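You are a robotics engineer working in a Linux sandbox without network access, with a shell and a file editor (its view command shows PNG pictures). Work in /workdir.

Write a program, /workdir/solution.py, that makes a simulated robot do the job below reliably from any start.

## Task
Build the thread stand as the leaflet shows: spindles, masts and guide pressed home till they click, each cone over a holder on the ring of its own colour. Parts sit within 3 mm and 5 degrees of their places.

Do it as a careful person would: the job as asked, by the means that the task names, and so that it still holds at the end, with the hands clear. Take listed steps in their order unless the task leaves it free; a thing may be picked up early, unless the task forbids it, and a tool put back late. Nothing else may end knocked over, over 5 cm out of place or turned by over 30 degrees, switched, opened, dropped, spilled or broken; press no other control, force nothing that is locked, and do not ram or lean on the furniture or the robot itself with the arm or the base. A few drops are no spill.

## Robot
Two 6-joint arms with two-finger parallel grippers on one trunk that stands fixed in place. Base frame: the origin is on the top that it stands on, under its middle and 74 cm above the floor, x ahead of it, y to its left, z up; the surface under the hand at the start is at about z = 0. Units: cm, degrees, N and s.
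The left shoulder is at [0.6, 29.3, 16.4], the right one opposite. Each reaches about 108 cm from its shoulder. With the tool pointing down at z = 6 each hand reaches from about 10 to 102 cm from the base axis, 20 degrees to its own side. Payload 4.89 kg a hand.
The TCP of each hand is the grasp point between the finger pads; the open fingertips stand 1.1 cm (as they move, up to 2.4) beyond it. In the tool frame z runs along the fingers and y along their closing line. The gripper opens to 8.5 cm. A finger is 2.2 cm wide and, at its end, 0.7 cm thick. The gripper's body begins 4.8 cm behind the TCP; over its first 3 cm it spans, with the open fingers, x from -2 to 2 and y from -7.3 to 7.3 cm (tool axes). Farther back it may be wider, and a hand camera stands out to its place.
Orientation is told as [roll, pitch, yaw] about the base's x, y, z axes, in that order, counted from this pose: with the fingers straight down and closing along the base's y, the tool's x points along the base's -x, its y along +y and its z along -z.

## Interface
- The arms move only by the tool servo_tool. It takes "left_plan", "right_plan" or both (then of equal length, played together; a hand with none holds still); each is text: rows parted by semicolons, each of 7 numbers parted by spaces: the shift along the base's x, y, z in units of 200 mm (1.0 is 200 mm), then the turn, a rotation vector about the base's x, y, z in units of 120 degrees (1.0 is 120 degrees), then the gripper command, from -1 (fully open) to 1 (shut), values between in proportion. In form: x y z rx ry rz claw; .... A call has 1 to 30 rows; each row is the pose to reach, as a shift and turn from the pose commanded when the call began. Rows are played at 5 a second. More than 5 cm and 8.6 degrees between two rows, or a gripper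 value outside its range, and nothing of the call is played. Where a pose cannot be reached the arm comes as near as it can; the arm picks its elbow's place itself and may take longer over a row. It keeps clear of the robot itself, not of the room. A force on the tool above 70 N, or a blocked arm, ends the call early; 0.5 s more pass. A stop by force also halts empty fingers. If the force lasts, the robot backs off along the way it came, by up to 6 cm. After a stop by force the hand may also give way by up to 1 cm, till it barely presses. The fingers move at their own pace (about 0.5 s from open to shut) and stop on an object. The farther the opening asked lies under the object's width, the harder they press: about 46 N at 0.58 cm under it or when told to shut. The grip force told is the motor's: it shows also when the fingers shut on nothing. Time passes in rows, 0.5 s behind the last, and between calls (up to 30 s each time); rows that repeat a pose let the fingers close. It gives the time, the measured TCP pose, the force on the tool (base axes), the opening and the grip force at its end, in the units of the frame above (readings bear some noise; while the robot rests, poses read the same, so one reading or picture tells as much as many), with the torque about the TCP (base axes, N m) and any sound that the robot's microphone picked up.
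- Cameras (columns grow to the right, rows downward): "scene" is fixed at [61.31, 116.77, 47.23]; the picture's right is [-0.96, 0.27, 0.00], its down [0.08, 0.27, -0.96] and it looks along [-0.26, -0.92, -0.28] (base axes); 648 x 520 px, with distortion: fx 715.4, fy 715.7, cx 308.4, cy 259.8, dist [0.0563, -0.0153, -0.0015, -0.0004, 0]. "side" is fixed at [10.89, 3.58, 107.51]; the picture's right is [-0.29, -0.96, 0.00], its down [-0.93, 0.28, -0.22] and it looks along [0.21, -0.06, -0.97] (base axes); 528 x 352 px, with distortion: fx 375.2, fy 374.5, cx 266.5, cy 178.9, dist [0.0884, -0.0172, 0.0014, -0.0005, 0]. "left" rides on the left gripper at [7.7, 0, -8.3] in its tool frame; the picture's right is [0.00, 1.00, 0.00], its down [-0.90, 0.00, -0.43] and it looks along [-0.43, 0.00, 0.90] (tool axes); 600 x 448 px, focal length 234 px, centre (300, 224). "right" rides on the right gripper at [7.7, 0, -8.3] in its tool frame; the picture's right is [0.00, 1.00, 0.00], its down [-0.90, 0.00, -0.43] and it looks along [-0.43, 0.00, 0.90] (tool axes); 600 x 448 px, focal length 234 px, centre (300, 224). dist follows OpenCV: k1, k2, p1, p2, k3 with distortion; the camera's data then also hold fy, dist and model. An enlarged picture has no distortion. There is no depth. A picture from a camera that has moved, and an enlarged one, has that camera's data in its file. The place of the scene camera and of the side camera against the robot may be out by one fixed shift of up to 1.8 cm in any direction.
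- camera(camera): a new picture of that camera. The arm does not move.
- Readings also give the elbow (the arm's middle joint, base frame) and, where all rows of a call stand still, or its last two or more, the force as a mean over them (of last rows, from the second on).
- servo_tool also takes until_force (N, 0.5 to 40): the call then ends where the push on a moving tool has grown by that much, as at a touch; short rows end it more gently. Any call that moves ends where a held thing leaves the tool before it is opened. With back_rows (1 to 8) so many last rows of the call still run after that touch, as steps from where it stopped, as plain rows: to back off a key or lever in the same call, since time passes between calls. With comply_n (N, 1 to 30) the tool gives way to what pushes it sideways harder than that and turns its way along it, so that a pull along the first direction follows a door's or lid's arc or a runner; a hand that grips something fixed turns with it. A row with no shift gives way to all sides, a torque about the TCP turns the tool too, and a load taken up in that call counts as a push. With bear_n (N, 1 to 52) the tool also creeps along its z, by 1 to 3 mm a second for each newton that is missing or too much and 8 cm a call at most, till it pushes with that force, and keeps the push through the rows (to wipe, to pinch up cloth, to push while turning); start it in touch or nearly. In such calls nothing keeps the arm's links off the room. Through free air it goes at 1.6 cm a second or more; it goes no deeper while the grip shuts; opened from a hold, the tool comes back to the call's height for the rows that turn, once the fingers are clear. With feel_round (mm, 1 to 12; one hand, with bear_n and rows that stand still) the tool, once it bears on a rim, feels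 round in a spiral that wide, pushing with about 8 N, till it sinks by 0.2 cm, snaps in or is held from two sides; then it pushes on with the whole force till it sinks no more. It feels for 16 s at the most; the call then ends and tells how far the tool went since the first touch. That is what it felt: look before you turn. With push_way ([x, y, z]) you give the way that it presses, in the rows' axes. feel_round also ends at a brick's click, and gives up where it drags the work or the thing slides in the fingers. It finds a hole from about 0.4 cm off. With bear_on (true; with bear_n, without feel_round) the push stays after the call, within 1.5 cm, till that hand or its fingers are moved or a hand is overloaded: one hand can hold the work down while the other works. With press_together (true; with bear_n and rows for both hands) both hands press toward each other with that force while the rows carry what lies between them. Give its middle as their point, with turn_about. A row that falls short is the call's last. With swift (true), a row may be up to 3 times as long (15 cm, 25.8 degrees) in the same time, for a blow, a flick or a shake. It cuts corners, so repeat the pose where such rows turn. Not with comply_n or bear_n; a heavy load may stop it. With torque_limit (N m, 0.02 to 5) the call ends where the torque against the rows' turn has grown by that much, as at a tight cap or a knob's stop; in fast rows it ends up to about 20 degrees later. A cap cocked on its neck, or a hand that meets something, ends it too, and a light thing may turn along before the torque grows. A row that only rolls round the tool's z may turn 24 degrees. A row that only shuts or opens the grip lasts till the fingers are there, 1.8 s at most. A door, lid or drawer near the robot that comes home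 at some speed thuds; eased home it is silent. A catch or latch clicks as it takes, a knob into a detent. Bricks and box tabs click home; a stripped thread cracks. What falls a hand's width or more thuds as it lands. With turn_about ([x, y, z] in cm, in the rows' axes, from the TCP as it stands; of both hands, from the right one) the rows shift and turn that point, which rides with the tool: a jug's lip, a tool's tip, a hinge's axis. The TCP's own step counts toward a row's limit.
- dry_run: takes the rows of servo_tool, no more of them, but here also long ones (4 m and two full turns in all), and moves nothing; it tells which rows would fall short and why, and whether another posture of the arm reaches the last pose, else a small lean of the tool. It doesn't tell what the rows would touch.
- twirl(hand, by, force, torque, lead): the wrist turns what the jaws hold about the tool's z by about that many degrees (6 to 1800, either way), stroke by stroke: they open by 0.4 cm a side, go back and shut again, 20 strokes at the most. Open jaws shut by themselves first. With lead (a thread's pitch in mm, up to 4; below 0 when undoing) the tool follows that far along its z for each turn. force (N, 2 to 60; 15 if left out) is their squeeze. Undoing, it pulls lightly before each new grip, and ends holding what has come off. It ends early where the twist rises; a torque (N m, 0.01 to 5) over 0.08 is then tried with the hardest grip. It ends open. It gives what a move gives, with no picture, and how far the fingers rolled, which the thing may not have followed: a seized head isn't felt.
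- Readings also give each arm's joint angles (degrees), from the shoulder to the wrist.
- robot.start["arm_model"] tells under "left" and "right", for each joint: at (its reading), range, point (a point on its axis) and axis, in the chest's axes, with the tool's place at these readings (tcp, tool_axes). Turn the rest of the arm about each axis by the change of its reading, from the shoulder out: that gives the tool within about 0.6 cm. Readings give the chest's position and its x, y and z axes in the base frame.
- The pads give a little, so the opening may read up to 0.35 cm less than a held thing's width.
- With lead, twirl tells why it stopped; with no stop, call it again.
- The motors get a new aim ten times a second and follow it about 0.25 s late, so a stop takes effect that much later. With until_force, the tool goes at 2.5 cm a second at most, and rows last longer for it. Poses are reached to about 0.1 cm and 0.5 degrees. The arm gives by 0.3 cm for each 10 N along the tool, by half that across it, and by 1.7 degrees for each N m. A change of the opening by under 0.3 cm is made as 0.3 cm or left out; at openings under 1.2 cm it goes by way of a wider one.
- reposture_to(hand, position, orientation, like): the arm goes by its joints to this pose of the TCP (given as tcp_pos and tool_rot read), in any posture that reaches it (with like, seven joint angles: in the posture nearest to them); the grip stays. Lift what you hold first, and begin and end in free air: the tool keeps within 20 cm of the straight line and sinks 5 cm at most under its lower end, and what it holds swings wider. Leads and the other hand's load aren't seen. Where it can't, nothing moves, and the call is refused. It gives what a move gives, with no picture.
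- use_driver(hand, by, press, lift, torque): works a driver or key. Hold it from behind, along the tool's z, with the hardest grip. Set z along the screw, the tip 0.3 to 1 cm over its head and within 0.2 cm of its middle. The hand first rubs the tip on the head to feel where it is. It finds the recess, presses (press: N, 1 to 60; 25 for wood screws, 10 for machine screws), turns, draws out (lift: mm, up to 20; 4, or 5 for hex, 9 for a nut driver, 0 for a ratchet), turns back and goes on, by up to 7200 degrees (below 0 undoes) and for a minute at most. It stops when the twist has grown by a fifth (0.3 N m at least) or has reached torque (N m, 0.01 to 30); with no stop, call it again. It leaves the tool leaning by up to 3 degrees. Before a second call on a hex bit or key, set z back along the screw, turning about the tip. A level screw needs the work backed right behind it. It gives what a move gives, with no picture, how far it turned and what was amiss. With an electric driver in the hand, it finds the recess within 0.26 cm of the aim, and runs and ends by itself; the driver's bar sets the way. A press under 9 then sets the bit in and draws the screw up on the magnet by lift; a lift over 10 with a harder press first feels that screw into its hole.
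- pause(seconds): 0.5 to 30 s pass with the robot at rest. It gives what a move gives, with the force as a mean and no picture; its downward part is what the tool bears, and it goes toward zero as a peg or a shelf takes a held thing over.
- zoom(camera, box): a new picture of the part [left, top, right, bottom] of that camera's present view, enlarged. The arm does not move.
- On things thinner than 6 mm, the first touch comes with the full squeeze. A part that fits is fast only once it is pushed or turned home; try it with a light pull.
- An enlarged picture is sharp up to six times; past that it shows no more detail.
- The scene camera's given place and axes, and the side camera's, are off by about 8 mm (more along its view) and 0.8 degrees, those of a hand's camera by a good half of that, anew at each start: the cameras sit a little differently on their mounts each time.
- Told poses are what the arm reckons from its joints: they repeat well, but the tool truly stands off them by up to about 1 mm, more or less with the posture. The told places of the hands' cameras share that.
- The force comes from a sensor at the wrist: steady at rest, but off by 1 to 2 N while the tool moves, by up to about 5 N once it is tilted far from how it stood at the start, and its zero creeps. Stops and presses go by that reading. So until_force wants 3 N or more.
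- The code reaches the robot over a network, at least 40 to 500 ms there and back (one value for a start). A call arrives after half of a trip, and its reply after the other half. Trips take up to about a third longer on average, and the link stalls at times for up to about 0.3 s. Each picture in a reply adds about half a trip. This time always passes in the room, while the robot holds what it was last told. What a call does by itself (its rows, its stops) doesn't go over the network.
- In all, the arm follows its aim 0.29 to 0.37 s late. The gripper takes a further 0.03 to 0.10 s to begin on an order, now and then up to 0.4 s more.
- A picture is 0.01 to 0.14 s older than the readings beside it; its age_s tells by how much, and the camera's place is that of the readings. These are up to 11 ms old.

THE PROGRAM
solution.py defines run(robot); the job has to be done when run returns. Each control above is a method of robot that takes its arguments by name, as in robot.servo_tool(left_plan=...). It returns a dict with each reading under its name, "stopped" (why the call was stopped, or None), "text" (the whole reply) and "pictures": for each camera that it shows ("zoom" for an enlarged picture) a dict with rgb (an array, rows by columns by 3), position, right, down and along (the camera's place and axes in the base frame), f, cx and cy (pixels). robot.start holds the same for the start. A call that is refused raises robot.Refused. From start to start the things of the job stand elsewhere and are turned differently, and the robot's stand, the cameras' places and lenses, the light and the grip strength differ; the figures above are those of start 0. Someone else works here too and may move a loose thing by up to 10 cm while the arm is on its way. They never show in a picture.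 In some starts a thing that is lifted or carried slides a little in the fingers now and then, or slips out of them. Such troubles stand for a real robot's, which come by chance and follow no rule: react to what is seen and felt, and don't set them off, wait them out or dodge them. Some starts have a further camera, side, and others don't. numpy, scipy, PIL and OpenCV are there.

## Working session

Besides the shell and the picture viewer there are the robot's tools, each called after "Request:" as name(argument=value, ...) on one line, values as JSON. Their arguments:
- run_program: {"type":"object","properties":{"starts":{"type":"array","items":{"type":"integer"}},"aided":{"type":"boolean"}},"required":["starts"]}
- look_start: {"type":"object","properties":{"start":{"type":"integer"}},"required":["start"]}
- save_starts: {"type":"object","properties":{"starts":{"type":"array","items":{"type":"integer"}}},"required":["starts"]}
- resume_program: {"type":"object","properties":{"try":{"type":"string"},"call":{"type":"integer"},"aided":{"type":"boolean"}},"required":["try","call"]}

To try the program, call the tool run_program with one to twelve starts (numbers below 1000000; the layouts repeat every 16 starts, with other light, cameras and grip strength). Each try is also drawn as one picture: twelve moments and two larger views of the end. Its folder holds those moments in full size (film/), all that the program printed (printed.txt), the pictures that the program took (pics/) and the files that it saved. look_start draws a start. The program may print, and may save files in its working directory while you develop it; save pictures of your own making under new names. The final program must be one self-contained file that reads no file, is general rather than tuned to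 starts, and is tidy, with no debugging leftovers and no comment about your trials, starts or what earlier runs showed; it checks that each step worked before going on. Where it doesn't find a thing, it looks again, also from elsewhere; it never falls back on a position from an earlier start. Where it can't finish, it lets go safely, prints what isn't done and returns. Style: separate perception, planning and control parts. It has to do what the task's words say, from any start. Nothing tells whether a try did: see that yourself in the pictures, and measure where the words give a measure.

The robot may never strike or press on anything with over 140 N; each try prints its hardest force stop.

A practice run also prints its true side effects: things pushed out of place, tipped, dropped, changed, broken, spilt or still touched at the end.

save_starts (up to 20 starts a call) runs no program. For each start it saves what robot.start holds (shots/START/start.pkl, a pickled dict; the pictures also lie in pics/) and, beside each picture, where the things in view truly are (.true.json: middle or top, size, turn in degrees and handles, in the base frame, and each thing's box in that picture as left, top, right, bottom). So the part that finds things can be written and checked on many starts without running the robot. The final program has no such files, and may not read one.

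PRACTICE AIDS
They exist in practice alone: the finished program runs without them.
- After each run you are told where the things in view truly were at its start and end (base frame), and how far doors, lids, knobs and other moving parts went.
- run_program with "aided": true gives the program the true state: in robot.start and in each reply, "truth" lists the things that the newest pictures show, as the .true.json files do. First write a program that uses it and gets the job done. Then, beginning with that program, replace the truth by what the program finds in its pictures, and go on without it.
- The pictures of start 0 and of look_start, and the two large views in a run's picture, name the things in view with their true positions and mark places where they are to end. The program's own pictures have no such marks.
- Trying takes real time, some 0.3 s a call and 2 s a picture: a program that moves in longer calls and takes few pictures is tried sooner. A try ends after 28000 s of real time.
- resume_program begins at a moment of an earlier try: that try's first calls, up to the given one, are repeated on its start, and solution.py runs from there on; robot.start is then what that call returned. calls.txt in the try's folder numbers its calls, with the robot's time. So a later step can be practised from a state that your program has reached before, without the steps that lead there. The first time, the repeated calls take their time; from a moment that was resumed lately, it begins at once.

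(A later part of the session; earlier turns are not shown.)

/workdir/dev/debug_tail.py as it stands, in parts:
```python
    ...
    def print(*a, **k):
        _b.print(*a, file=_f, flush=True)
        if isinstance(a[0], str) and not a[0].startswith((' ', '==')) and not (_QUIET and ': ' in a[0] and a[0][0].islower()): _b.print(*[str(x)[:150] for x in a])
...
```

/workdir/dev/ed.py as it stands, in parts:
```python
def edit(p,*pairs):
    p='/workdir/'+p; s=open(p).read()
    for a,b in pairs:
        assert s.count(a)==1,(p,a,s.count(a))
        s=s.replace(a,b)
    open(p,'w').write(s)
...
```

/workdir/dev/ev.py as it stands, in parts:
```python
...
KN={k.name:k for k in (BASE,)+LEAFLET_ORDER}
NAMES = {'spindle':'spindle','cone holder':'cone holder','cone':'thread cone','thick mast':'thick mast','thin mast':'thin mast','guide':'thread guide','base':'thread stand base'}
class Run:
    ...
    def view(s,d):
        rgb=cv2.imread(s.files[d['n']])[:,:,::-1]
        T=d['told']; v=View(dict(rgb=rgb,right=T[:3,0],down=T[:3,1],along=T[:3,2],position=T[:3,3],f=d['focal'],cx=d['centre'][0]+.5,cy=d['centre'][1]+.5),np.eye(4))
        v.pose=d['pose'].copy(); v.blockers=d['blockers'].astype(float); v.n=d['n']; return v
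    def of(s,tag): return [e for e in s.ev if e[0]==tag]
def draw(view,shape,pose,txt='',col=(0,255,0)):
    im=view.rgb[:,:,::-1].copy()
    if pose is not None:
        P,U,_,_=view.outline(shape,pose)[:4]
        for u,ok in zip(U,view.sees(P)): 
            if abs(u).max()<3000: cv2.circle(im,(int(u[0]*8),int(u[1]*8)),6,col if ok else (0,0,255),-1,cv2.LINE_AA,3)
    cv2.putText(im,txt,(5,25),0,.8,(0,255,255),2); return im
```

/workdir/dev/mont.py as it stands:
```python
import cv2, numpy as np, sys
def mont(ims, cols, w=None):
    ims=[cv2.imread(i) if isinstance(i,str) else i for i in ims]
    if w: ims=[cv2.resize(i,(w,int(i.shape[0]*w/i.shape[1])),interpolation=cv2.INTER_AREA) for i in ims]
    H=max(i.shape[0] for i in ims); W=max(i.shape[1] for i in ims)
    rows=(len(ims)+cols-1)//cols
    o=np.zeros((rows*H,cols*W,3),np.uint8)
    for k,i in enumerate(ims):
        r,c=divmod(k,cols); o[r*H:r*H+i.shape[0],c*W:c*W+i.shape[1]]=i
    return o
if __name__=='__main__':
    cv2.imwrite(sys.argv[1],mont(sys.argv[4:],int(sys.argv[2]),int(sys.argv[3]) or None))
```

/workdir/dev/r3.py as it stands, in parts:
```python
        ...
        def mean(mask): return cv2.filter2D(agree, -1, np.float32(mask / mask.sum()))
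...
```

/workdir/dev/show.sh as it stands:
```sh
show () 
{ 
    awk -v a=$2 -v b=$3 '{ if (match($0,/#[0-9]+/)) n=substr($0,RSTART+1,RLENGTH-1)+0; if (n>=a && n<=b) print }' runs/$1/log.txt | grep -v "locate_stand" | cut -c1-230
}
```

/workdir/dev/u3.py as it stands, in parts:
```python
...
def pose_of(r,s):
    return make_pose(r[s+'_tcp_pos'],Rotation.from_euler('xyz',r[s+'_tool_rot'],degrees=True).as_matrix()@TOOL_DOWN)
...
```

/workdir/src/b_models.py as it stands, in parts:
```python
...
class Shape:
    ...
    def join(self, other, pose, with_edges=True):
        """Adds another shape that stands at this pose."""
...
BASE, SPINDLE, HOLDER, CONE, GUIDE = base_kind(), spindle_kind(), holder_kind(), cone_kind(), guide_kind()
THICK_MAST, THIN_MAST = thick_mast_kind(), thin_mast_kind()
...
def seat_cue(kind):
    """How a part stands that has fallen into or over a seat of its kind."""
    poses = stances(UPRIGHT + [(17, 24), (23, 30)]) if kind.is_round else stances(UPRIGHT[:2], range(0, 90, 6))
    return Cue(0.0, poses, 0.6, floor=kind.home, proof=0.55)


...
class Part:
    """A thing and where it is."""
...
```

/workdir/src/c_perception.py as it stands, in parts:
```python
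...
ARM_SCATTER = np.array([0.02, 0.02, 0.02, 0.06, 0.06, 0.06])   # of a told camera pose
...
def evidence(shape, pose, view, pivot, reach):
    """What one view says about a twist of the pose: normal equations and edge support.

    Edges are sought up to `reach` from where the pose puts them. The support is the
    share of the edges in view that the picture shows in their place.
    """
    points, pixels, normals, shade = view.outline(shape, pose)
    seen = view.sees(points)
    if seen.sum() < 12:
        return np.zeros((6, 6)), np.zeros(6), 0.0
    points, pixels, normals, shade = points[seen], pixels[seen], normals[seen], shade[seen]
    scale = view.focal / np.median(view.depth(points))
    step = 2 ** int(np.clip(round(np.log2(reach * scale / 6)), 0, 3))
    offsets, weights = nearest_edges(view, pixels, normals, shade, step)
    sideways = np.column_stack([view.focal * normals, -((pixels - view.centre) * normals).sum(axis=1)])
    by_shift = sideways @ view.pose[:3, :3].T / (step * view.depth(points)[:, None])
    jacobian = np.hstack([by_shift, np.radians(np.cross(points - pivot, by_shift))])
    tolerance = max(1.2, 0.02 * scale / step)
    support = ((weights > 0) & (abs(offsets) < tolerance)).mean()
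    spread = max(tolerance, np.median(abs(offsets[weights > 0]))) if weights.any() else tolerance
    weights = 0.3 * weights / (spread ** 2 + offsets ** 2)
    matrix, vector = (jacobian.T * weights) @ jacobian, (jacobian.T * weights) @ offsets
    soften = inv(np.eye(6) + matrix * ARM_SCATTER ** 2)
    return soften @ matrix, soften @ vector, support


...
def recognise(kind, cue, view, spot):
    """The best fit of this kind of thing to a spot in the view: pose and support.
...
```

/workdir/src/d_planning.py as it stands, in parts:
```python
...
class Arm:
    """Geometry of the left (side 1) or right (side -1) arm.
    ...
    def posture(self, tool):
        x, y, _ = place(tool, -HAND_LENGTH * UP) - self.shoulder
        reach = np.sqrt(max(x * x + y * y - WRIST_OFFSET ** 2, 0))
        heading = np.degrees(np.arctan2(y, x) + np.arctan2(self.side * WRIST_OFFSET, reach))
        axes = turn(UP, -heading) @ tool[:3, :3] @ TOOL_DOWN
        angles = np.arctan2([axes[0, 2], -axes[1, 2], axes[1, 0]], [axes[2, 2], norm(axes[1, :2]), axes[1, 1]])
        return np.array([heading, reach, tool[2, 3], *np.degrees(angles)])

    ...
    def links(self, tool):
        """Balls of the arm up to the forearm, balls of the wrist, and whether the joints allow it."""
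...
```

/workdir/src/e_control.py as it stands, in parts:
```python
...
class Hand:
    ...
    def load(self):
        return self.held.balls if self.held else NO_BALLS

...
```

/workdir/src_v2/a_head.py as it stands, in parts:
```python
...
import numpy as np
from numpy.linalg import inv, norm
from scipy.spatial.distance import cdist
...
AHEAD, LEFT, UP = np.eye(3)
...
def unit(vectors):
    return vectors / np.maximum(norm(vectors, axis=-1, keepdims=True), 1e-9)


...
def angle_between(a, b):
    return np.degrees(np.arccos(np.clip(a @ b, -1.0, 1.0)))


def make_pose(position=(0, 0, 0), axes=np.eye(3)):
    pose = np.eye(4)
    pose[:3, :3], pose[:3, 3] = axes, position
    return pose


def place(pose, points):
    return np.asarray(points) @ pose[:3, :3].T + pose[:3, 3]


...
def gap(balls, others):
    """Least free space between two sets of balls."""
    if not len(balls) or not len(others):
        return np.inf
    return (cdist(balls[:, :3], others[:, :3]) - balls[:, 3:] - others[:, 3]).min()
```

```bash
cd /workdir && source dev/show.sh; grep -h "DROP" runs/013_start27/log.txt runs/013_start30/log.txt | grep holder | cut -c1-260; echo; show 013_start34 1 330 | grep -v "sup 0.[0-3]\|until_force\|/0 at" | cut -c1-200 | grep -v "measure_held\|calib"; show 013_start28 348 380 | grep -v "sup 0.[0-3]" | cut -c1-200; show 013_start34 593 640 | grep -v "sup 0.[0-3]" | cut -c1-200
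```

```text
  #289 DROP cone holder from [ 33.03 -33.47  17.07] base [ 27.2  -10.67] -> [('cone holder', [15.7, -35.6, 1.8], 0), ('cone holder', [17.5, -41.6, 1.6], 97)]
  #248 DROP cone holder from [23.37 -4.38 17.11] base [35.5  -2.34] -> [('cone holder', [6.6, -2.6, 2.2], 132)]

== spindle on the green ring  (#72 t=88 real=108)
  #78 confirm spindle sup [0.89] moved [-0.03 -0.07  0.05  0.07 -0.17  0.64] [ 34.51 -19.57   4.9 ] tilt 0.4 ERR [ 0.01  0.03 -0.  ] true tilt 0 cpu 0.0
  #81 confirm spindle sup [0.51 0.59] moved [ 0.02 -0.02 -0.01 -0.    0.04 -0.1 ] [ 34.54 -19.58   4.88] tilt 0.3 ERR [ 0.04  0.02 -0.02] true tilt 0 cpu 0.6
  #81 grip right (4.8, 2.0) posture [16.29 33.52  7.95 -0.3   0.19 -1.09] in hand [-0.01  0.02  2.37] [ 0.  0. -1.]
  #87 DROP spindle from [ 34.48 -19.61  19.83] base [26.7  -0.35] -> [('spindle', [33.1, -22.5, 1.9], 101)]
spindle on the green ring: it has slipped from the fingers
  #93 recognise spindle/1 at [ 32.98 -22.49   0.77] sup 0.44 [ 33.31 -22.53   1.85] tilt 100.0 ERR [ 0.21 -0.03 -0.05] true tilt 101
  #96 recognise spindle/1 at [35.22 -3.    1.67] sup 0.40 [35.62 -4.56  2.56] tilt 77.5 ERR [ 2.52 17.94  0.66] true tilt 101
  #101 recognise spindle/1 at [54.05  0.87  0.77] sup 0.45 [52.39  0.31  2.8 ] tilt 114.1 ERR [19.29 22.81  0.9 ] true tilt 101
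  #103 recognise spindle/1 at [54.05 -6.85  0.77] sup 0.43 [52.44 -6.61  2.81] tilt 113.6 ERR [19.34 15.89  0.91] true tilt 101
  #105 recognise spindle/1 at [34.61  2.46  1.67] sup 0.44 [35.53  0.28  3.38] tilt 111.7 ERR [ 2.43 22.78  1.48] true tilt 101
  #115 recognise spindle/1 at [19.95 -8.69  0.77] sup 0.44 [ 22.41 -10.88   2.37] tilt 68.4 ERR [-10.69  11.62   0.47] true tilt 101
  #124 recognise spindle/1 at [ 53.99 -15.2    0.77] sup 0.47 [ 52.8  -18.09   2.48] tilt 113.9 ERR [18.3   8.11 -2.42] true tilt 0
  #136 recognise spindle/1 at [ 20.8  -31.77   0.77] sup 0.43 [ 21.42 -30.22   2.31] tilt 110.6 ERR [-13.08   2.58  -2.59] true tilt 0
  #137 recognise spindle/1 at [ 20.59 -34.92   0.77] sup 0.42 [ 21.52 -31.67   2.6 ] tilt 66.9 ERR [-12.98   1.13  -2.3 ] true tilt 0
  #165 recognise spindle/1 at [54.14  7.09  0.77] sup 0.56 [54.13  7.4   0.62] tilt 90.8 ERR [21.03 29.9  -1.28] true tilt 101
  #169 confirm spindle sup [0.84] moved [-0.07 -0.04  0.05  0.02 -0.06  0.33] [ 34.52 -26.16   4.85] tilt 0.3 ERR [ 0.02  0.04 -0.05] true tilt 0 cpu 0.0
  #172 confirm spindle sup [0.33 0.37] moved [-0.01 -0.04  0.03 -0.06 -0.07  0.9 ] [ 34.51 -26.19   4.87] tilt 0.3 ERR [ 0.01  0.01 -0.03] true tilt 0 cpu 0.5
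spindle on the green ring: it is no longer where it was seen
  #181 recognise spindle/1 at [30.16 -8.8   1.67] sup 0.48 [ 29.96 -10.4    3.31] tilt 63.4 ERR [-3.14 12.1   1.41] true tilt 101
  #187 recognise spindle/1 at [38.82 13.88  0.77] sup 0.56 [40.3  11.54  2.14] tilt 67.4 ERR [ 7.2  34.04  0.24] true tilt 101
  #191 confirm spindle sup [0.81] moved [-0.05 -0.07  0.    0.07  0.12 -1.04] [ 34.56 -32.81   4.82] tilt 0.1 ERR [ 0.06 -0.01 -0.08] true tilt 0 cpu 0.0
  #194 confirm spindle sup [0.82 0.83] moved [-0.01 -0.01  0.03  0.01 -0.04 -2.46] [ 34.55 -32.82   4.85] tilt 0.2 ERR [ 0.05 -0.02 -0.05] true tilt 0 cpu 0.1
  #194 grip right (4.8, 2.0) posture [-8.5  27.    7.9   0.23 -0.28 -6.  ] in hand [0.02 0.03 2.35] [ 0.01 -0.01 -1.  ]
  RECOVERED spindle
== spindle on the red ring  (#208 t=263 real=343)
  #213 confirm spindle sup [0.79] moved [-0.09 -0.04  0.03 -0.01  0.   -1.03] [ 34.54 -39.4    4.8 ] tilt 0.2 ERR [ 0.04 -0.   -0.1 ] true tilt 0 cpu 0.0
  #216 confirm spindle sup [0.62 0.7 ] moved [-0.01 -0.01  0.07 -0.01 -0.03 -1.3 ] [ 34.53 -39.41   4.87] tilt 0.2 ERR [ 0.03 -0.01 -0.03] true tilt 0 cpu 0.4
  #216 grip right (4.8, 2.0) posture [-22.8   25.43   7.9    0.3    0.04  -7.2 ] in hand [0.01 0.02 2.33] [ 0.01 -0.   -1.  ]
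== spindle on the yellow ring  (#230 t=298 real=384)
  #238 confirm spindle sup [0.17] moved [ -1.06   0.74  -0.56 -11.46  -0.99  18.2 ] [39.65 13.72  1.92] tilt 62.2 ERR [17.75  9.32 -3.58] true tilt 0 cpu 0.2
spindle on the yellow ring: it is no longer where it was seen
  #248 recognise spindle/1 at [44.82 13.68  0.77] sup 0.41 [45.36 13.41  2.68] tilt 71.9 ERR [23.46  9.01 -2.82] true tilt 0
  #252 recognise spindle/1 at [ 32.08 -24.54   0.77] sup 0.53 [ 33.   -22.9    1.66] tilt 99.0 ERR [-0.1  -0.4  -0.24] true tilt 101
  #258 confirm spindle sup [0.75] moved [ 0.14  0.61  0.23  5.08 -2.9   0.84] [ 33.24 -22.24   1.48] tilt 104.8 ERR [ 0.14  0.26 -0.42] true tilt 101 cpu 0.0
  #262 confirm spindle sup [0.58 0.66] moved [-0.05 -0.14  0.14 -2.    0.77 -0.07] [ 33.17 -22.41   1.77] tilt 102.6 ERR [ 0.07  0.09 -0.13] true tilt 101 cpu 0.4
  #262 grip right (3.2, 0.8) posture [ 5.65 27.08  3.46 -4.43  7.96 62.02] in hand [-0.7   0.    1.63] [1.   0.   0.06]
    #266 right {} stop [39.72, 10.25, 15.06] F [-0.8, -0.6, -0.6] op 0.0 {'heard': 'thud', 'stopped in row 13 (right hand)': 'the held thing left the tool; the commanded pose is now the measured one'}
spindle on the yellow ring: it has slipped from the fingers
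  #275 recognise spindle/1 at [37.12  4.55  0.77] sup 0.65 [37.37  5.14  1.03] tilt 94.2 ERR [0.07 0.24 0.63] true tilt 90
  #281 confirm spindle sup [0.38] moved [ 0.09  0.1   0.16  6.5  -2.43  0.36] [37.5   5.29  0.7 ] tilt 101.1 ERR [0.2  0.39 0.3 ] true tilt 90 cpu 0.1
spindle on the yellow ring: it is no longer where it was seen
  #285 recognise spindle/1 at [57.33 22.18  0.77] sup 0.42 [55.79 20.93  3.2 ] tilt 79.6 ERR [18.49 16.03  2.8 ] true tilt 90
  #286 recognise spindle/1 at [37.22  4.77  0.77] sup 0.73 [37.35  5.01  0.55] tilt 87.4 ERR [0.05 0.11 0.15] true tilt 90
  #293 confirm spindle sup [0.72] moved [ 0.01 -0.03  0.01  1.97 -0.11  0.22] [37.37  4.98  0.42] tilt 89.2 ERR [0.07 0.08 0.02] true tilt 90 cpu 0.0
spindle on the yellow ring: the fingers met something on the way down
    #296 right {}  [37.21, 5.7, 14.87] F [-2.3, 1.3, 0.0] op 1.63 {'hardest press of base, trunk or arm so far': '72 N', 'stops so far': '1'}
    #297 right {}  [37.23, 5.48, 14.92] F [-2.0, 1.3, 0.1] op 1.63 {'hardest press of base, trunk or arm so far': '72 N', 'stops so far': '1'}
    #298 right {}  [37.62, 5.34, 15.01] F [-2.2, 1.1, -0.1] op 1.63 {'hardest press of base, trunk or arm so far': '72 N', 'stops so far': '1'}
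    #299 right {}  [37.52, 5.31, 5.33] F [-2.1, 0.8, 0.1] op 1.63 {'hardest press of base, trunk or arm so far': '72 N', 'stops so far': '1'}
  #300 confirm spindle sup [0.66] moved [-0.01 -0.02  0.01  0.91 -0.32  0.19] [37.38  4.95  0.37] tilt 90.2 ERR [ 0.08  0.05 -0.03] true tilt 90 cpu 0.1
    #301 right {}  [37.54, 5.31, 4.09] F [-1.4, 0.6, 0.4] op 1.63 {'hardest press of base, trunk or arm so far': '72 N', 'stops so far': '1'}
    #303 right {}  [37.54, 5.31, 2.73] F [-1.8, 1.0, 0.7] op 1.63 {'hardest press of base, trunk or arm so far': '72 N', 'stops so far': '1'}
  #304 confirm spindle sup [0.67 0.64] moved [-0.03 -0.05  0.04 -0.2  -0.05 -0.01] [37.35  4.9   0.42] tilt 90.0 ERR [ 0.05 -0.    0.02] true tilt 90 cpu 0.4
  #304 grip right (1.6, 0.8) posture [ 35.67  41.46   2.73 -30.32  15.94  25.6 ] in hand [-0.41  0.02  3.06] [ 0.83 -0.   -0.56]
    #305 right {}  [37.54, 5.32, 2.73] F [-1.7, 1.1, 0.9] op 0.81 {'hardest press of base, trunk or arm so far': '72 N', 'stops so far': '1'}
    #307 right {}  [37.55, 5.34, 15.38] F [-2.2, 0.1, -0.3] op 0.81 {'hardest press of base, trunk or arm so far': '72 N', 'stops so far': '1'}
    #308 right {}  [33.87, -5.02, 16.33] F [-1.0, 0.2, 0.2] op 0.78 {'hardest press of base, trunk or arm so far': '72 N', 'stops so far': '1'}
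    #309 right {}  [33.77, -5.09, 9.19] F [-0.9, -0.1, 0.4] op 0.78 {'hardest press of base, trunk or arm so far': '72 N', 'stops so far': '1'}
    #313 right {}  [33.9, -5.12, 7.14] F [-0.9, -0.3, 0.0] op 0.78 {'hardest press of base, trunk or arm so far': '72 N', 'stops so far': '1'}
    #314 right {}  [33.99, -5.06, 6.69] F [-1.1, -0.2, -0.3] op 0.78 {'hardest press of base, trunk or arm so far': '72 N', 'stops so far': '1'}
    #316 right {}  [33.99, -5.09, 5.18] F [-1.4, -0.1, -0.2] op 1.63 {'hardest press of base, trunk or arm so far': '72 N', 'stops so far': '1'}
    #317 right {}  [33.96, -5.11, 13.44] F [-0.9, -0.1, -0.4] op 1.63 {'hardest press of base, trunk or arm so far': '72 N', 'stops so far': '1'}
== spindle on the blue ring  (#317 t=455 real=560)
spindle on the blue ring: neither hand can get at it
spindle on the blue ring: neither hand can get at it
spindle on the blue ring: neither hand can get at it
spindle on the blue ring: neither hand can get at it
spindle on the blue ring: neither hand can get at it
spindle on the blue ring: neither hand can get at it
spindle on the blue ring: neither hand can get at it
spindle on the blue ring: neither hand can get at it
FAILED spindle on the blue ring the spindle on the blue ring could not be set
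    #318 right {}  [33.99, -5.08, 14.63] F [-0.9, 0.4, -0.4] op 1.63 {'hardest press of base, trunk or arm so far': '72 N', 'stops so far': '1'}
    #319 right {}  [33.98, -5.08, 14.61] F [-1.1, 0.2, -0.4] op 8.47 {'hardest press of base, trunk or arm so far': '72 N', 'stops so far': '1'}
    #320 right {}  [36.21, -29.42, 30.76] F [-1.8, -0.1, -0.2] op 8.47 {'hardest press of base, trunk or arm so far': '72 N', 'stops so far': '1'}
    #321 right {}  [35.02, -34.43, 35.03] F [-1.8, -0.1, -0.5] op 8.47 {'hardest press of base, trunk or arm so far': '72 N', 'stops so far': '1'}
    #322 right {}  [34.98, -34.36, 34.92] F [-2.2, 0.0, -0.2] op 8.47 {'hardest press of base, trunk or arm so far': '72 N', 'stops so far': '1'}
== cone holder on the green ring  (#322 t=468 real=573)
    #323 right {}  [34.98, -34.36, 34.93] F [-2.2, 0.0, -0.2] op 5.22 {'hardest press of base, trunk or arm so far': '72 N', 'stops so far': '1'}
    #324 right {}  [28.83, -25.52, 14.62] F [-1.2, -0.4, -0.3] op 5.22 {'hardest press of base, trunk or arm so far': '72 N', 'stops so far': '1'}
    #325 right {}  [28.75, -25.58, 9.62] F [-1.1, 0.0, -0.2] op 5.22 {'hardest press of base, trunk or arm so far': '72 N', 'stops so far': '1'}
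  #326 confirm cone holder sup [0.82] moved [ 0.04 -0.02 -0.37 -0.08  0.32 -0.83] [ 28.82 -25.58   2.59] tilt 0.3 ERR [ 0.02  0.02 -0.01] true tilt 0 cpu 0.0
    #327 right {}  [28.79, -25.56, 8.06] F [-1.7, -0.4, -0.2] op 5.22 {'hardest press of base, trunk or arm so far': '72 N', 'stops so far': '1'}
  #329 confirm cone holder sup [0.79 0.71] moved [-0.01 -0.01  0.   -0.06 -0.02 -2.44] [ 28.81 -25.59   2.59] tilt 0.3 ERR [ 0.01  0.01 -0.01] true tilt 0 cpu 0.0
  #329 grip right (1.3, 2.0) posture [ 7.57 24.9   4.39  0.25 -0.48 -5.67] in hand [0.02 0.08 2.3 ] [ 0.01 -0.01 -1.  ]
    #330 right {}  [28.83, -25.64, 4.41] F [-1.4, -0.2, -0.3] op 3.29 {'hardest press of base, trunk or arm so far': '72 N', 'stops so far': '1'}
  #348 DROP cone holder from [42.04  2.82 17.27] base [38.86  1.76] -> [('cone holder', [37.7, -2.9, 3.0], 97)]
cone holder on the blue ring: it has slipped from the fingers
  #356 recognise cone holder/1 at [41.75 14.4   2.95] sup 0.40 
  #357 recognise cone holder/1 at [43.41  3.53  3.85] sup 0.61 [44.5   3.3   4.04] tilt 51.7 ERR [ 0.7   6.2  -0.36] true tilt 0
  #361 confirm cone holder sup [0.28] moved [  0.66   0.32   0.19   1.31  -3.15 -10.36] [44.84  3.58  4.21] tilt 52.8 ERR [ 1.04  6.48 -0.19] true tilt 0 cpu 0.1
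cone holder on the blue ring: it is no longer where it was seen
  #367 recognise cone holder/1 at [43.41  3.35  3.85] sup 0.62 [44.49  3.28  4.03] tilt 51.6 ERR [ 0.69  6.18 -0.37] true tilt 0
  #371 confirm cone holder sup [0.21] moved [-0.18  0.19  0.59 19.26 -3.24 -8.83] [44.02  3.16  4.1 ] tilt 70.6 ERR [ 0.22  6.06 -0.3 ] true tilt 0 cpu 0.1
cone holder on the blue ring: it is no longer where it was seen
  #378 recognise cone holder/1 at [43.41  3.35  3.85] sup 0.61 [44.49  3.2   4.09] tilt 51.6 ERR [ 0.69  6.1  -0.31] true tilt 0
  #593 DROP guide from [24.33  2.72 28.73] base [26.75 -0.35] -> [('thread guide', [11.1, 25.0, 1.6], 180)]
    #594 left {}  [24.33, 2.72, 28.73] F [1.5, -0.1, -1.3] op 4.4 {'hardest press of base, trunk or arm so far': '72 N', 'stops so far': '1'}
guide: it has slipped from the fingers
    #595 left {}  [24.33, 2.72, 28.73] F [1.3, -0.2, -1.3] op 8.47 {'hardest press of base, trunk or arm so far': '72 N', 'stops so far': '1'}
    #596 left {}  [35.05, 32.19, 34.61] F [1.1, -0.2, -1.2] op 8.47 {'hardest press of base, trunk or arm so far': '72 N', 'stops so far': '1'}
    #597 left {}  [35.05, 33.62, 35.07] F [1.1, -0.4, -1.3] op 8.47 {'hardest press of base, trunk or arm so far': '72 N', 'stops so far': '1'}
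    #598 left {}  [35.02, 33.72, 34.95] F [1.2, -0.3, -1.4] op 8.47 {'hardest press of base, trunk or arm so far': '72 N', 'stops so far': '1'}
  #614 recognise guide/1 at [10.16 26.59  2.55] sup 0.54 [10.81 25.32  2.43] tilt 0.3 ERR [-0.29  0.32  0.83] true tilt 180 dyaw 0.5
    #615 left {}  [35.01, 33.72, 34.94] F [1.0, -0.6, -0.9] op 4.48 {'hardest press of base, trunk or arm so far': '72 N', 'stops so far': '1'}
    #616 left {}  [23.78, 25.5, 25.56] F [0.0, -0.1, -0.5] op 4.48 {'hardest press of base, trunk or arm so far': '72 N', 'stops so far': '1'}
    #617 left {}  [12.15, 24.87, 16.08] F [-0.3, -0.6, -0.2] op 4.48 {'hardest press of base, trunk or arm so far': '72 N', 'stops so far': '1'}
    #618 left {}  [10.91, 25.18, 14.8] F [-1.0, -0.1, -0.2] op 4.48 {'hardest press of base, trunk or arm so far': '72 N', 'stops so far': '1'}
    #619 left {}  [10.92, 25.25, 8.75] F [-0.5, -0.4, -0.5] op 4.48 {'hardest press of base, trunk or arm so far': '72 N', 'stops so far': '1'}
  #620 confirm guide sup [0.54] moved [ 0.31 -0.34 -0.1  -1.47 -0.9  -0.07] [11.1  25.02  2.33] tilt 1.5 ERR [-0.    0.02  0.73] true tilt 180 dyaw 0.4 cpu 0.2
    #621 left {}  [11.11, 24.91, 7.56] F [-0.8, -0.1, -0.3] op 4.48 {'hardest press of base, trunk or arm so far': '72 N', 'stops so far': '1'}
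    #622 left {'until_force': 6}  [11.17, 24.94, 4.62] F [-0.8, -0.2, -0.2] op 4.48 {'hardest press of base, trunk or arm so far': '72 N', 'stops so far': '1'}
  #623 confirm guide sup [0.57 0.5 ] moved [-0.03  0.02  0.13  1.34  0.93 -0.07] [11.09 25.    2.46] tilt 0.2 ERR [-0.01  0.    0.86] true tilt 180 dyaw 0.4 cpu 0.6
  #623 grip left (1.4, 2.0) posture [-32.92  19.5    4.62  14.12   4.47 162.77] in hand [0.5  0.02 2.28] [-0.25  0.   -0.97]
    #624 left {}  [11.19, 24.93, 4.64] F [-0.8, 0.1, -0.6] op 2.41 {'hardest press of base, trunk or arm so far': '72 N', 'stops so far': '1'}
    #625 left {'until_force': 25}  [11.17, 24.93, 7.13] F [-0.5, -0.3, -0.9] op 2.41 {'hardest press of base, trunk or arm so far': '72 N', 'stops so far': '1'}
    #626 left {}  [12.26, 23.65, 16.64] F [-0.9, -0.1, -1.0] op 2.41 {'hardest press of base, trunk or arm so far': '72 N', 'stops so far': '1'}
    #627 left {}  [24.89, 5.63, 27.06] F [1.2, -0.3, -1.1] op 2.41 {'hardest press of base, trunk or arm so far': '72 N', 'stops so far': '1'}
    #628 left {}  [26.55, -0.41, 29.92] F [1.8, 0.1, -1.4] op 2.41 {'hardest press of base, trunk or arm so far': '72 N', 'stops so far': '1'}
    #629 left {}  [26.56, -0.38, 29.92] F [1.8, -0.2, -1.9] op 2.41 {'hardest press of base, trunk or arm so far': '72 N', 'stops so far': '1'}
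  #632 measure_held guide sup [0.6  0.59] moved [-0.02 -0.02  0.02  0.14 -0.05 -0.06] [26.67 -0.37 27.76] tilt 0.5 ERR [-0.03  0.03  0.96] true tilt 180 dyaw 0.5 cpu 0.5
    #633 left {}  [26.6, -0.35, 27.87] F [1.8, -0.1, -1.2] op 2.41 {'hardest press of base, trunk or arm so far': '72 N', 'stops so far': '1'}
    #634 left {}  [26.55, -0.42, 27.87] F [3.1, 1.2, 10.1] op 2.41 {'hardest press of base, trunk or arm so far': '72 N', 'stops so far': '1'}
    #635 left {}  [26.57, -0.39, 27.87] F [1.8, 1.2, 21.3] op 2.41 {'hardest press of base, trunk or arm so far': '72 N', 'stops so far': '1'}
    #636 left {'until_force': 5} stop [26.6, -0.41, 27.87] F [1.3, -0.2, -0.6] op 2.41 {'hardest press of base, trunk or arm so far': '72 N', 'stops so far': '1'}
guide: it does not go onto its seat
    #637 left {'until_force': 25}  [26.57, -0.33, 30.88] F [1.9, -0.3, -1.5] op 2.41 {'hardest press of base, trunk or arm so far': '72 N', 'stops so far': '1'}
    #638 left {}  [26.57, -0.4, 29.98] F [1.8, -0.3, -1.3] op 2.41 {'hardest press of base, trunk or arm so far': '72 N', 'stops so far': '1'}
```

```bash
cd /workdir && grep -n "#29[3-5] " runs/013_start34/log.txt | cut -c1-900; cd dev; cat > u6.py <<'E'
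from ev import *
ims=[]
R=Run(13,34)
for e in R.of('fit'):
    if e[3][-1]['n'] in (172,81,293):
        K=KN[e[2]]; sh=K.at_first.in_cup if e[3][-1]['n']<200 else K.shape
        for d,s in zip(e[3],e[8][1]): ims.append(draw(R.view(d),sh,e[8][0],'#%d %.2f'%(d['n'],s)))
for e in R.of('rec'):
    if e[3]['n'] in (93,614): ims.append(draw(R.view(e[3]),KN[e[1]].shape,e[5][0],'#%d %.2f'%(e[3]['n'],e[5][1])))
R=Run(13,28)
for e in R.of('rec'):
    if e[3]['n'] in (357,): ims.append(draw(R.view(e[3]),KN[e[1]].shape,e[5][0],'#%d %.2f'%(e[3]['n'],e[5][1])))
cv2.imwrite('a.png',mont(ims,4,450))
from u3 import pose_of
R=Run(13,34); C={e[1]:e for e in R.of('call')}
t=pose_of(C[295][4],'right'); print(t,Arm(-1).posture(t),C[295][4]['right_joint angles'],C[295][4]['right_elbow'])
E
python3 u6.py
```

```text
156:  #293 confirm spindle sup [0.72] moved [ 0.01 -0.03  0.01  1.97 -0.11  0.22] [37.37  4.98  0.42] tilt 89.2 ERR [0.07 0.08 0.02] true tilt 90 cpu 0.0
157:    #295 right {'until_force': 6} stop [37.08, 5.67, 4.33] F [-1.8, 1.1, 0.4] op 1.63 {'the right forearm leant on something, up to 74 N': '', 'hardest press of base, trunk or arm so far': '72 N', 'stops so far': '1', 'stopped in row 5 (right hand)': 'the arm was blocked (forearm on something outside); the commanded pose is now the measured one'}
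[[ 0.29  0.91  0.29 37.08]
 [ 0.66 -0.41  0.62  5.67]
 [ 0.69  0.01 -0.73  4.33]
 [ 0.    0.    0.    1.  ]] [  34.18   38.25    4.33  -39.02   20.76 -155.74] [34.2, 29.0, 0.0, 136.4, 204.5, 69.3, 155.8] [22.7, -29.8, 53.59]
```

View /workdir/dev/a.png

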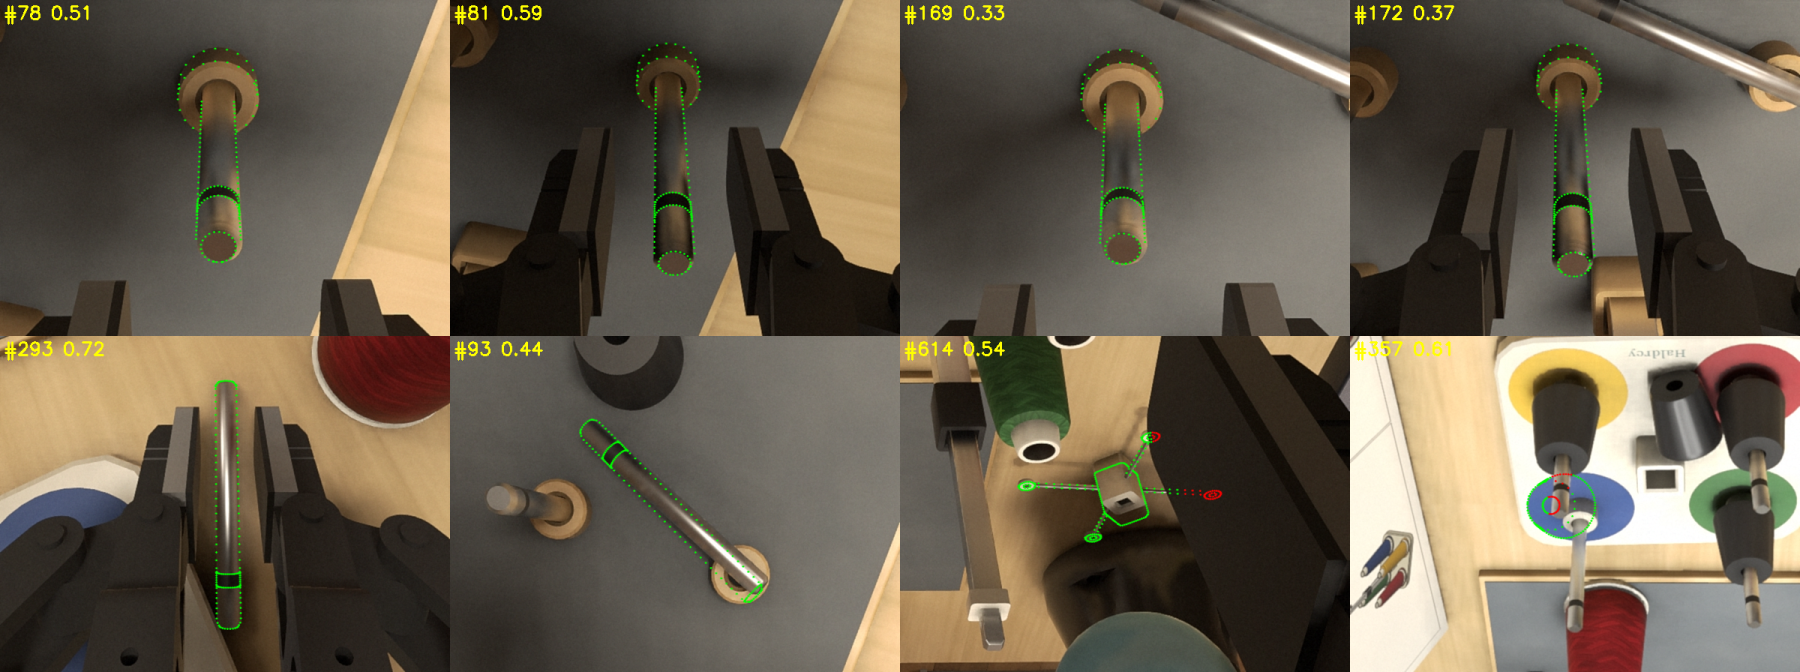

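```bash
cd /workdir/dev; cat > u7.py <<'E'
from u3 import *
R=Run(13,34); C={e[1]:e for e in R.of('call')}
t=pose_of(C[295][4],'right'); a=Arm(-1); arm,w,_=a.links(t); print(arm[-3:],w)
for x in C[293][4]['truth']+C[92][4]['truth']: print(x['name'],x['centre'],end='; ')
B=np.vstack([arm,w])
print(gap(B,Part(SPINDLE,make_pose((34.5,-26.2,.8))).balls),gap(B,Part(THICK_MAST,make_pose((44,-24,.8))).balls))
print(C[294][4]['right_tcp_pos'],C[295][3])
E
python3 u7.py
```

```text
[[ 29.01 -25.53  24.05   4.3 ]
 [ 29.91 -24.91  19.83   4.3 ]
 [ 30.82 -24.3   15.62   4.3 ]] [[ 31.94 -25.95  15.62   4.4 ]
 [ 29.88 -22.91  15.62   4.4 ]
 [ 27.81 -19.87  15.62   4.4 ]
 [ 25.75 -16.83  15.62   4.4 ]
 [ 23.68 -13.79  15.62   4.4 ]
 [ 23.68 -13.79  15.62   4.8 ]
 [ 26.9  -11.61  18.76   4.8 ]
 [ 30.11  -9.43  21.91   4.8 ]]
thread stand base [26.7, -0.4, 1.8]; cone holder [19.6, -13.2, 2.2]; thread cone [45.1, 7.0, 5.1]; cone holder [28.8, -25.6, 2.6]; thread cone [31.7, 41.4, 5.9]; cone holder [23.3, -31.0, 2.6]; thread cone [44.5, 42.6, 5.9]; cone holder [7.1, -16.8, 1.8]; thread cone [53.2, 34.3, 5.7]; spindle [37.3, 4.9, 0.4]; spindle [34.5, -26.2, 4.9]; spindle [21.9, 4.4, 5.5]; spindle [21.9, -5.2, 5.5]; thick mast [44.0, -24.0, 7.0]; thin mast [44.0, -35.0, 6.7]; thread guide [8.3, 24.3, 1.6]; thread stand base [26.7, -0.4, 1.8]; cone holder [19.6, -13.2, 2.2]; thread cone [45.1, 7.0, 5.1]; cone holder [28.8, -25.6, 2.6]; thread cone [31.7, 41.4, 5.9]; cone holder [23.3, -31.0, 2.6]; thread cone [44.5, 42.6, 5.9]; cone holder [7.1, -16.8, 1.8]; thread cone [53.2, 34.3, 5.7]; spindle [33.1, -22.5, 1.9]; spindle [34.5, -26.2, 4.9]; spindle [34.5, -32.8, 4.9]; spindle [34.5, -39.4, 4.9]; thick mast [44.0, -24.0, 7.0]; thin mast [44.0, -35.0, 6.7]; thread guide [8.3, 24.3, 1.6]; 2.522120675118461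 6.638668811009871
[37.49, 5.18, 3.93] {'right_plan': '-0.00030 -0.00012 -0.01914 -0.00056 0.00012 -0.00020 0.62353;-0.00060 -0.00025 -0.03828 -0.00113 0.00024 -0.00040 0.62353;-0.00090 -0.00037 -0.05742 -0.00169 0.00037 -0.00060 0.62353;-0.00119 -0.00050 -0.07656 -0.00225 0.00049 -0.00080 0.62353;-0.00149 -0.00062 -0.09570 -0.00282 0.00061 -0.00100 0.62353', 'until_force': 6}
```

```bash
cd /workdir && python3 - <<'E'
import sys; sys.path.insert(0,'/workdir/dev')
from ed import *
edit('src/c_perception.py',('''    Edges are sought up to `reach` from where the pose puts them. The support is the
    share of the edges in view that the picture shows in their place.
''','''    Edges are sought up to `reach` from where the pose puts them. The support is the share
    of the edges in view that the picture shows in their place, allowing for the arm's scatter.
    It is a geometric mean over their directions, so that long straight lines are not enough.
'''),
('''    support = ((weights > 0) & (abs(offsets) < tolerance)).mean()
''',''),
('''    return soften @ matrix, soften @ vector, support
''','''    scatter = jacobian @ (ARM_SCATTER ** 2 * (soften @ vector))
    shown = normals[(weights > 0) & (abs(offsets - scatter) < tolerance)]
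    support = np.sqrt(abs(det(shown.T @ shown)) / max(det(normals.T @ normals), 0.05 * len(normals) ** 2))
    return soften @ matrix, soften @ vector, support
'''))
edit('src/a_head.py',('import inv, norm','import det, inv, norm'))
E
cd dev; cat > u8.py <<'E'
from ev import *
out=[]
runs=[(13,s) for s in (26,27,28,29,30,31,32,34)]+[(12,s) for s in range(16,26)]
for n,st in runs[int(sys.argv[1])::2]:
    R=Run(n,st); rng=np.random.default_rng(0)
    for e in R.of('rec'):
        K=KN[e[1]]
        if e[5][1]<.3 or e[2]==0 and e[5][1]>.75 and rng.random()<.7: continue
        cue=seat_cue(K) if e[2]==9 else replace((K.at_first,*K.astray)[e[2]],floor=e[7])
        v=R.view(e[3]); p,s=recognise(K,cue,v,e[4])
        T=[t for t in e[6] if t['name']==NAMES[K.name]]
        if p is None or not T: continue
        m=place(p,K.middle); t=min(T,key=lambda t:norm(m-t['centre'])); d=t['centre']-m; ray=unit(m-v.eye)
        out.append((K.name,e[2],n,st,v.n,e[5][1],s,norm(d-ray*(d@ray)),d@ray,angle_between(p[:3,2],UP)-t['tilt'],p))
pickle.dump(out,open('u8_%s.pkl'%sys.argv[1],'wb'))
E
cat > u8s.py <<'E'
from ev import *
out=sum([pickle.load(open('u8_%d.pkl'%k,'rb')) for k in (0,1)],[])
for key in sorted({o[:2] for o in out}):
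    X=[o for o in out if o[:2]==key]; T=sorted([o for o in X if o[7]<.8],key=lambda o:o[6]); F=sorted([o for o in X if o[7]>=.8],key=lambda o:-o[6])
    print(key,'false',len(F),['%.2f(%d#%d)'%(o[6],o[3],o[4]) for o in F[:3]],'\n   true',len(T),' '.join('%.2f/%.2f'%(o[6],o[5]) for o in T[:7]),'| median %.2f/%.2f'%(np.median([o[6] for o in T]),np.median([o[5] for o in T])) if T else '', 'depth',np.sort([abs(o[8]) for o in T])[-3:],'tilt',np.sort([abs(o[9]) for o in T])[-3:].round())
E
export OMP_NUM_THREADS=1; timeout 570 python3 u8.py 0 & timeout 570 python3 u8.py 1; wait; python3 u8s.py
```

```text
('base', 0) false 2 ['0.52(24#9)', '0.49(24#7)'] 
   true 0   depth [] tilt []
('cone', 0) false 0 [] 
   true 53 0.23/0.30 0.39/0.45 0.42/0.47 0.44/0.45 0.44/0.47 0.45/0.51 0.46/0.46 | median 0.80/0.81 depth [0.84 1.12 1.46] tilt [10. 13. 14.]
('cone', 1) false 0 [] 
   true 21 0.74/0.75 0.78/0.80 0.81/0.82 0.82/0.82 0.83/0.86 0.84/0.85 0.86/0.87 | median 0.89/0.89 depth [0.19 0.25 0.27] tilt [1. 1. 2.]
('cone', 9) false 1 ['0.30(28#587)'] 
   true 1 0.80/0.81 | median 0.80/0.81 depth [0.81] tilt [3.]
('cone holder', 0) false 33 ['0.43(27#50)', '0.41(20#88)', '0.41(24#72)'] 
   true 57 0.31/0.31 0.32/0.30 0.36/0.37 0.47/0.47 0.68/0.68 0.71/0.71 0.77/0.74 | median 0.89/0.88 depth [1.15 1.31 1.91] tilt [4. 6. 8.]
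('cone holder', 1) false 19 ['0.63(28#394)', '0.62(28#427)', '0.62(30#258)'] 
   true 13 0.35/0.43 0.43/0.46 0.61/0.64 0.63/0.65 0.70/0.71 0.76/0.80 0.77/0.76 | median 0.77/0.77 depth [0.74 0.76 1.64] tilt [ 3.  4. 75.]
('cone holder', 9) false 1 ['0.32(31#230)'] 
   true 3 0.69/0.76 0.72/0.78 0.73/0.79 | median 0.72/0.78 depth [0.02 0.11 0.18] tilt [1. 1. 1.]
('guide', 0) false 1 ['0.31(18#105)'] 
   true 14 0.49/0.49 0.53/0.53 0.55/0.54 0.57/0.57 0.66/0.67 0.72/0.72 0.75/0.75 | median 0.76/0.75 depth [0.1  0.11 0.46] tilt [1. 1. 5.]
('guide', 1) false 35 ['0.55(34#614)', '0.42(26#739)', '0.42(30#595)'] 
   true 5 0.46/0.47 0.57/0.55 0.70/0.69 0.77/0.78 0.79/0.79 | median 0.70/0.69 depth [0.44 0.46 0.48] tilt [  1.   6. 177.]
('guide', 9) false 0 [] 
   true 1 0.64/0.65 | median 0.64/0.65 depth [0.03] tilt [3.]
('spindle', 0) false 27 ['0.40(29#194)', '0.40(26#197)', '0.36(26#188)'] 
   true 26 0.32/0.34 0.44/0.57 0.45/0.57 0.46/0.50 0.47/0.48 0.47/0.59 0.48/0.58 | median 0.85/0.82 depth [0.24 0.26 0.35] tilt [13. 16. 16.]
('spindle', 1) false 87 ['0.41(29#216)', '0.41(30#189)', '0.38(34#126)'] 
   true 19 0.17/0.30 0.39/0.38 0.43/0.57 0.45/0.44 0.47/0.53 0.53/0.53 0.58/0.57 | median 0.61/0.64 depth [0.79 1.05 2.65] tilt [ 20.  22. 115.]
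('spindle', 9) false 1 ['0.41(27#205)'] 
   true 6 0.38/0.39 0.75/0.71 0.77/0.74 0.78/0.75 0.79/0.75 0.83/0.80 | median 0.78/0.74 depth [0.42 0.53 5.  ] tilt [ 2.  4. 73.]
('thick mast', 0) false 11 ['0.37(28#486)', '0.36(24#52)', '0.35(19#45)'] 
   true 10 0.81/0.82 0.81/0.80 0.82/0.85 0.82/0.82 0.83/0.84 0.84/0.85 0.84/0.87 | median 0.84/0.85 depth [0.35 0.38 0.4 ] tilt [0. 0. 0.]
('thick mast', 1) false 10 ['0.46(28#476)', '0.36(28#474)', '0.36(28#460)'] 
   true 5 0.46/0.42 0.56/0.68 0.61/0.59 0.78/0.78 0.79/0.78 | median 0.61/0.68 depth [0.69 0.72 1.1 ] tilt [ 3.  4. 12.]
('thick mast', 2) false 11 ['0.55(28#466)', '0.51(28#484)', '0.49(28#465)'] 
   true 0   depth [] tilt []
('thick mast', 9) false 0 [] 
   true 3 0.78/0.76 0.81/0.80 0.87/0.87 | median 0.81/0.80 depth [0.3  0.31 0.64] tilt [4. 4. 4.]
('thin mast', 0) false 8 ['0.43(27#63)', '0.39(31#77)', '0.35(31#59)'] 
   true 7 0.78/0.77 0.78/0.78 0.78/0.77 0.78/0.79 0.80/0.79 0.82/0.81 0.83/0.84 | median 0.78/0.79 depth [0.09 0.13 0.14] tilt [0. 0. 0.]
('thin mast', 1) false 12 ['0.50(27#594)', '0.39(34#550)', '0.35(30#537)'] 
   true 3 0.55/0.59 0.65/0.69 0.73/0.73 | median 0.65/0.69 depth [0.02 0.54 0.55] tilt [0. 6. 8.]
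('thin mast', 2) false 5 ['0.43(30#538)', '0.34(27#597)', '0.31(32#761)'] 
   true 4 0.62/0.60 0.69/0.68 0.72/0.72 0.75/0.79 | median 0.70/0.70 depth [0.14 0.38 1.  ] tilt [0. 1. 2.]
```

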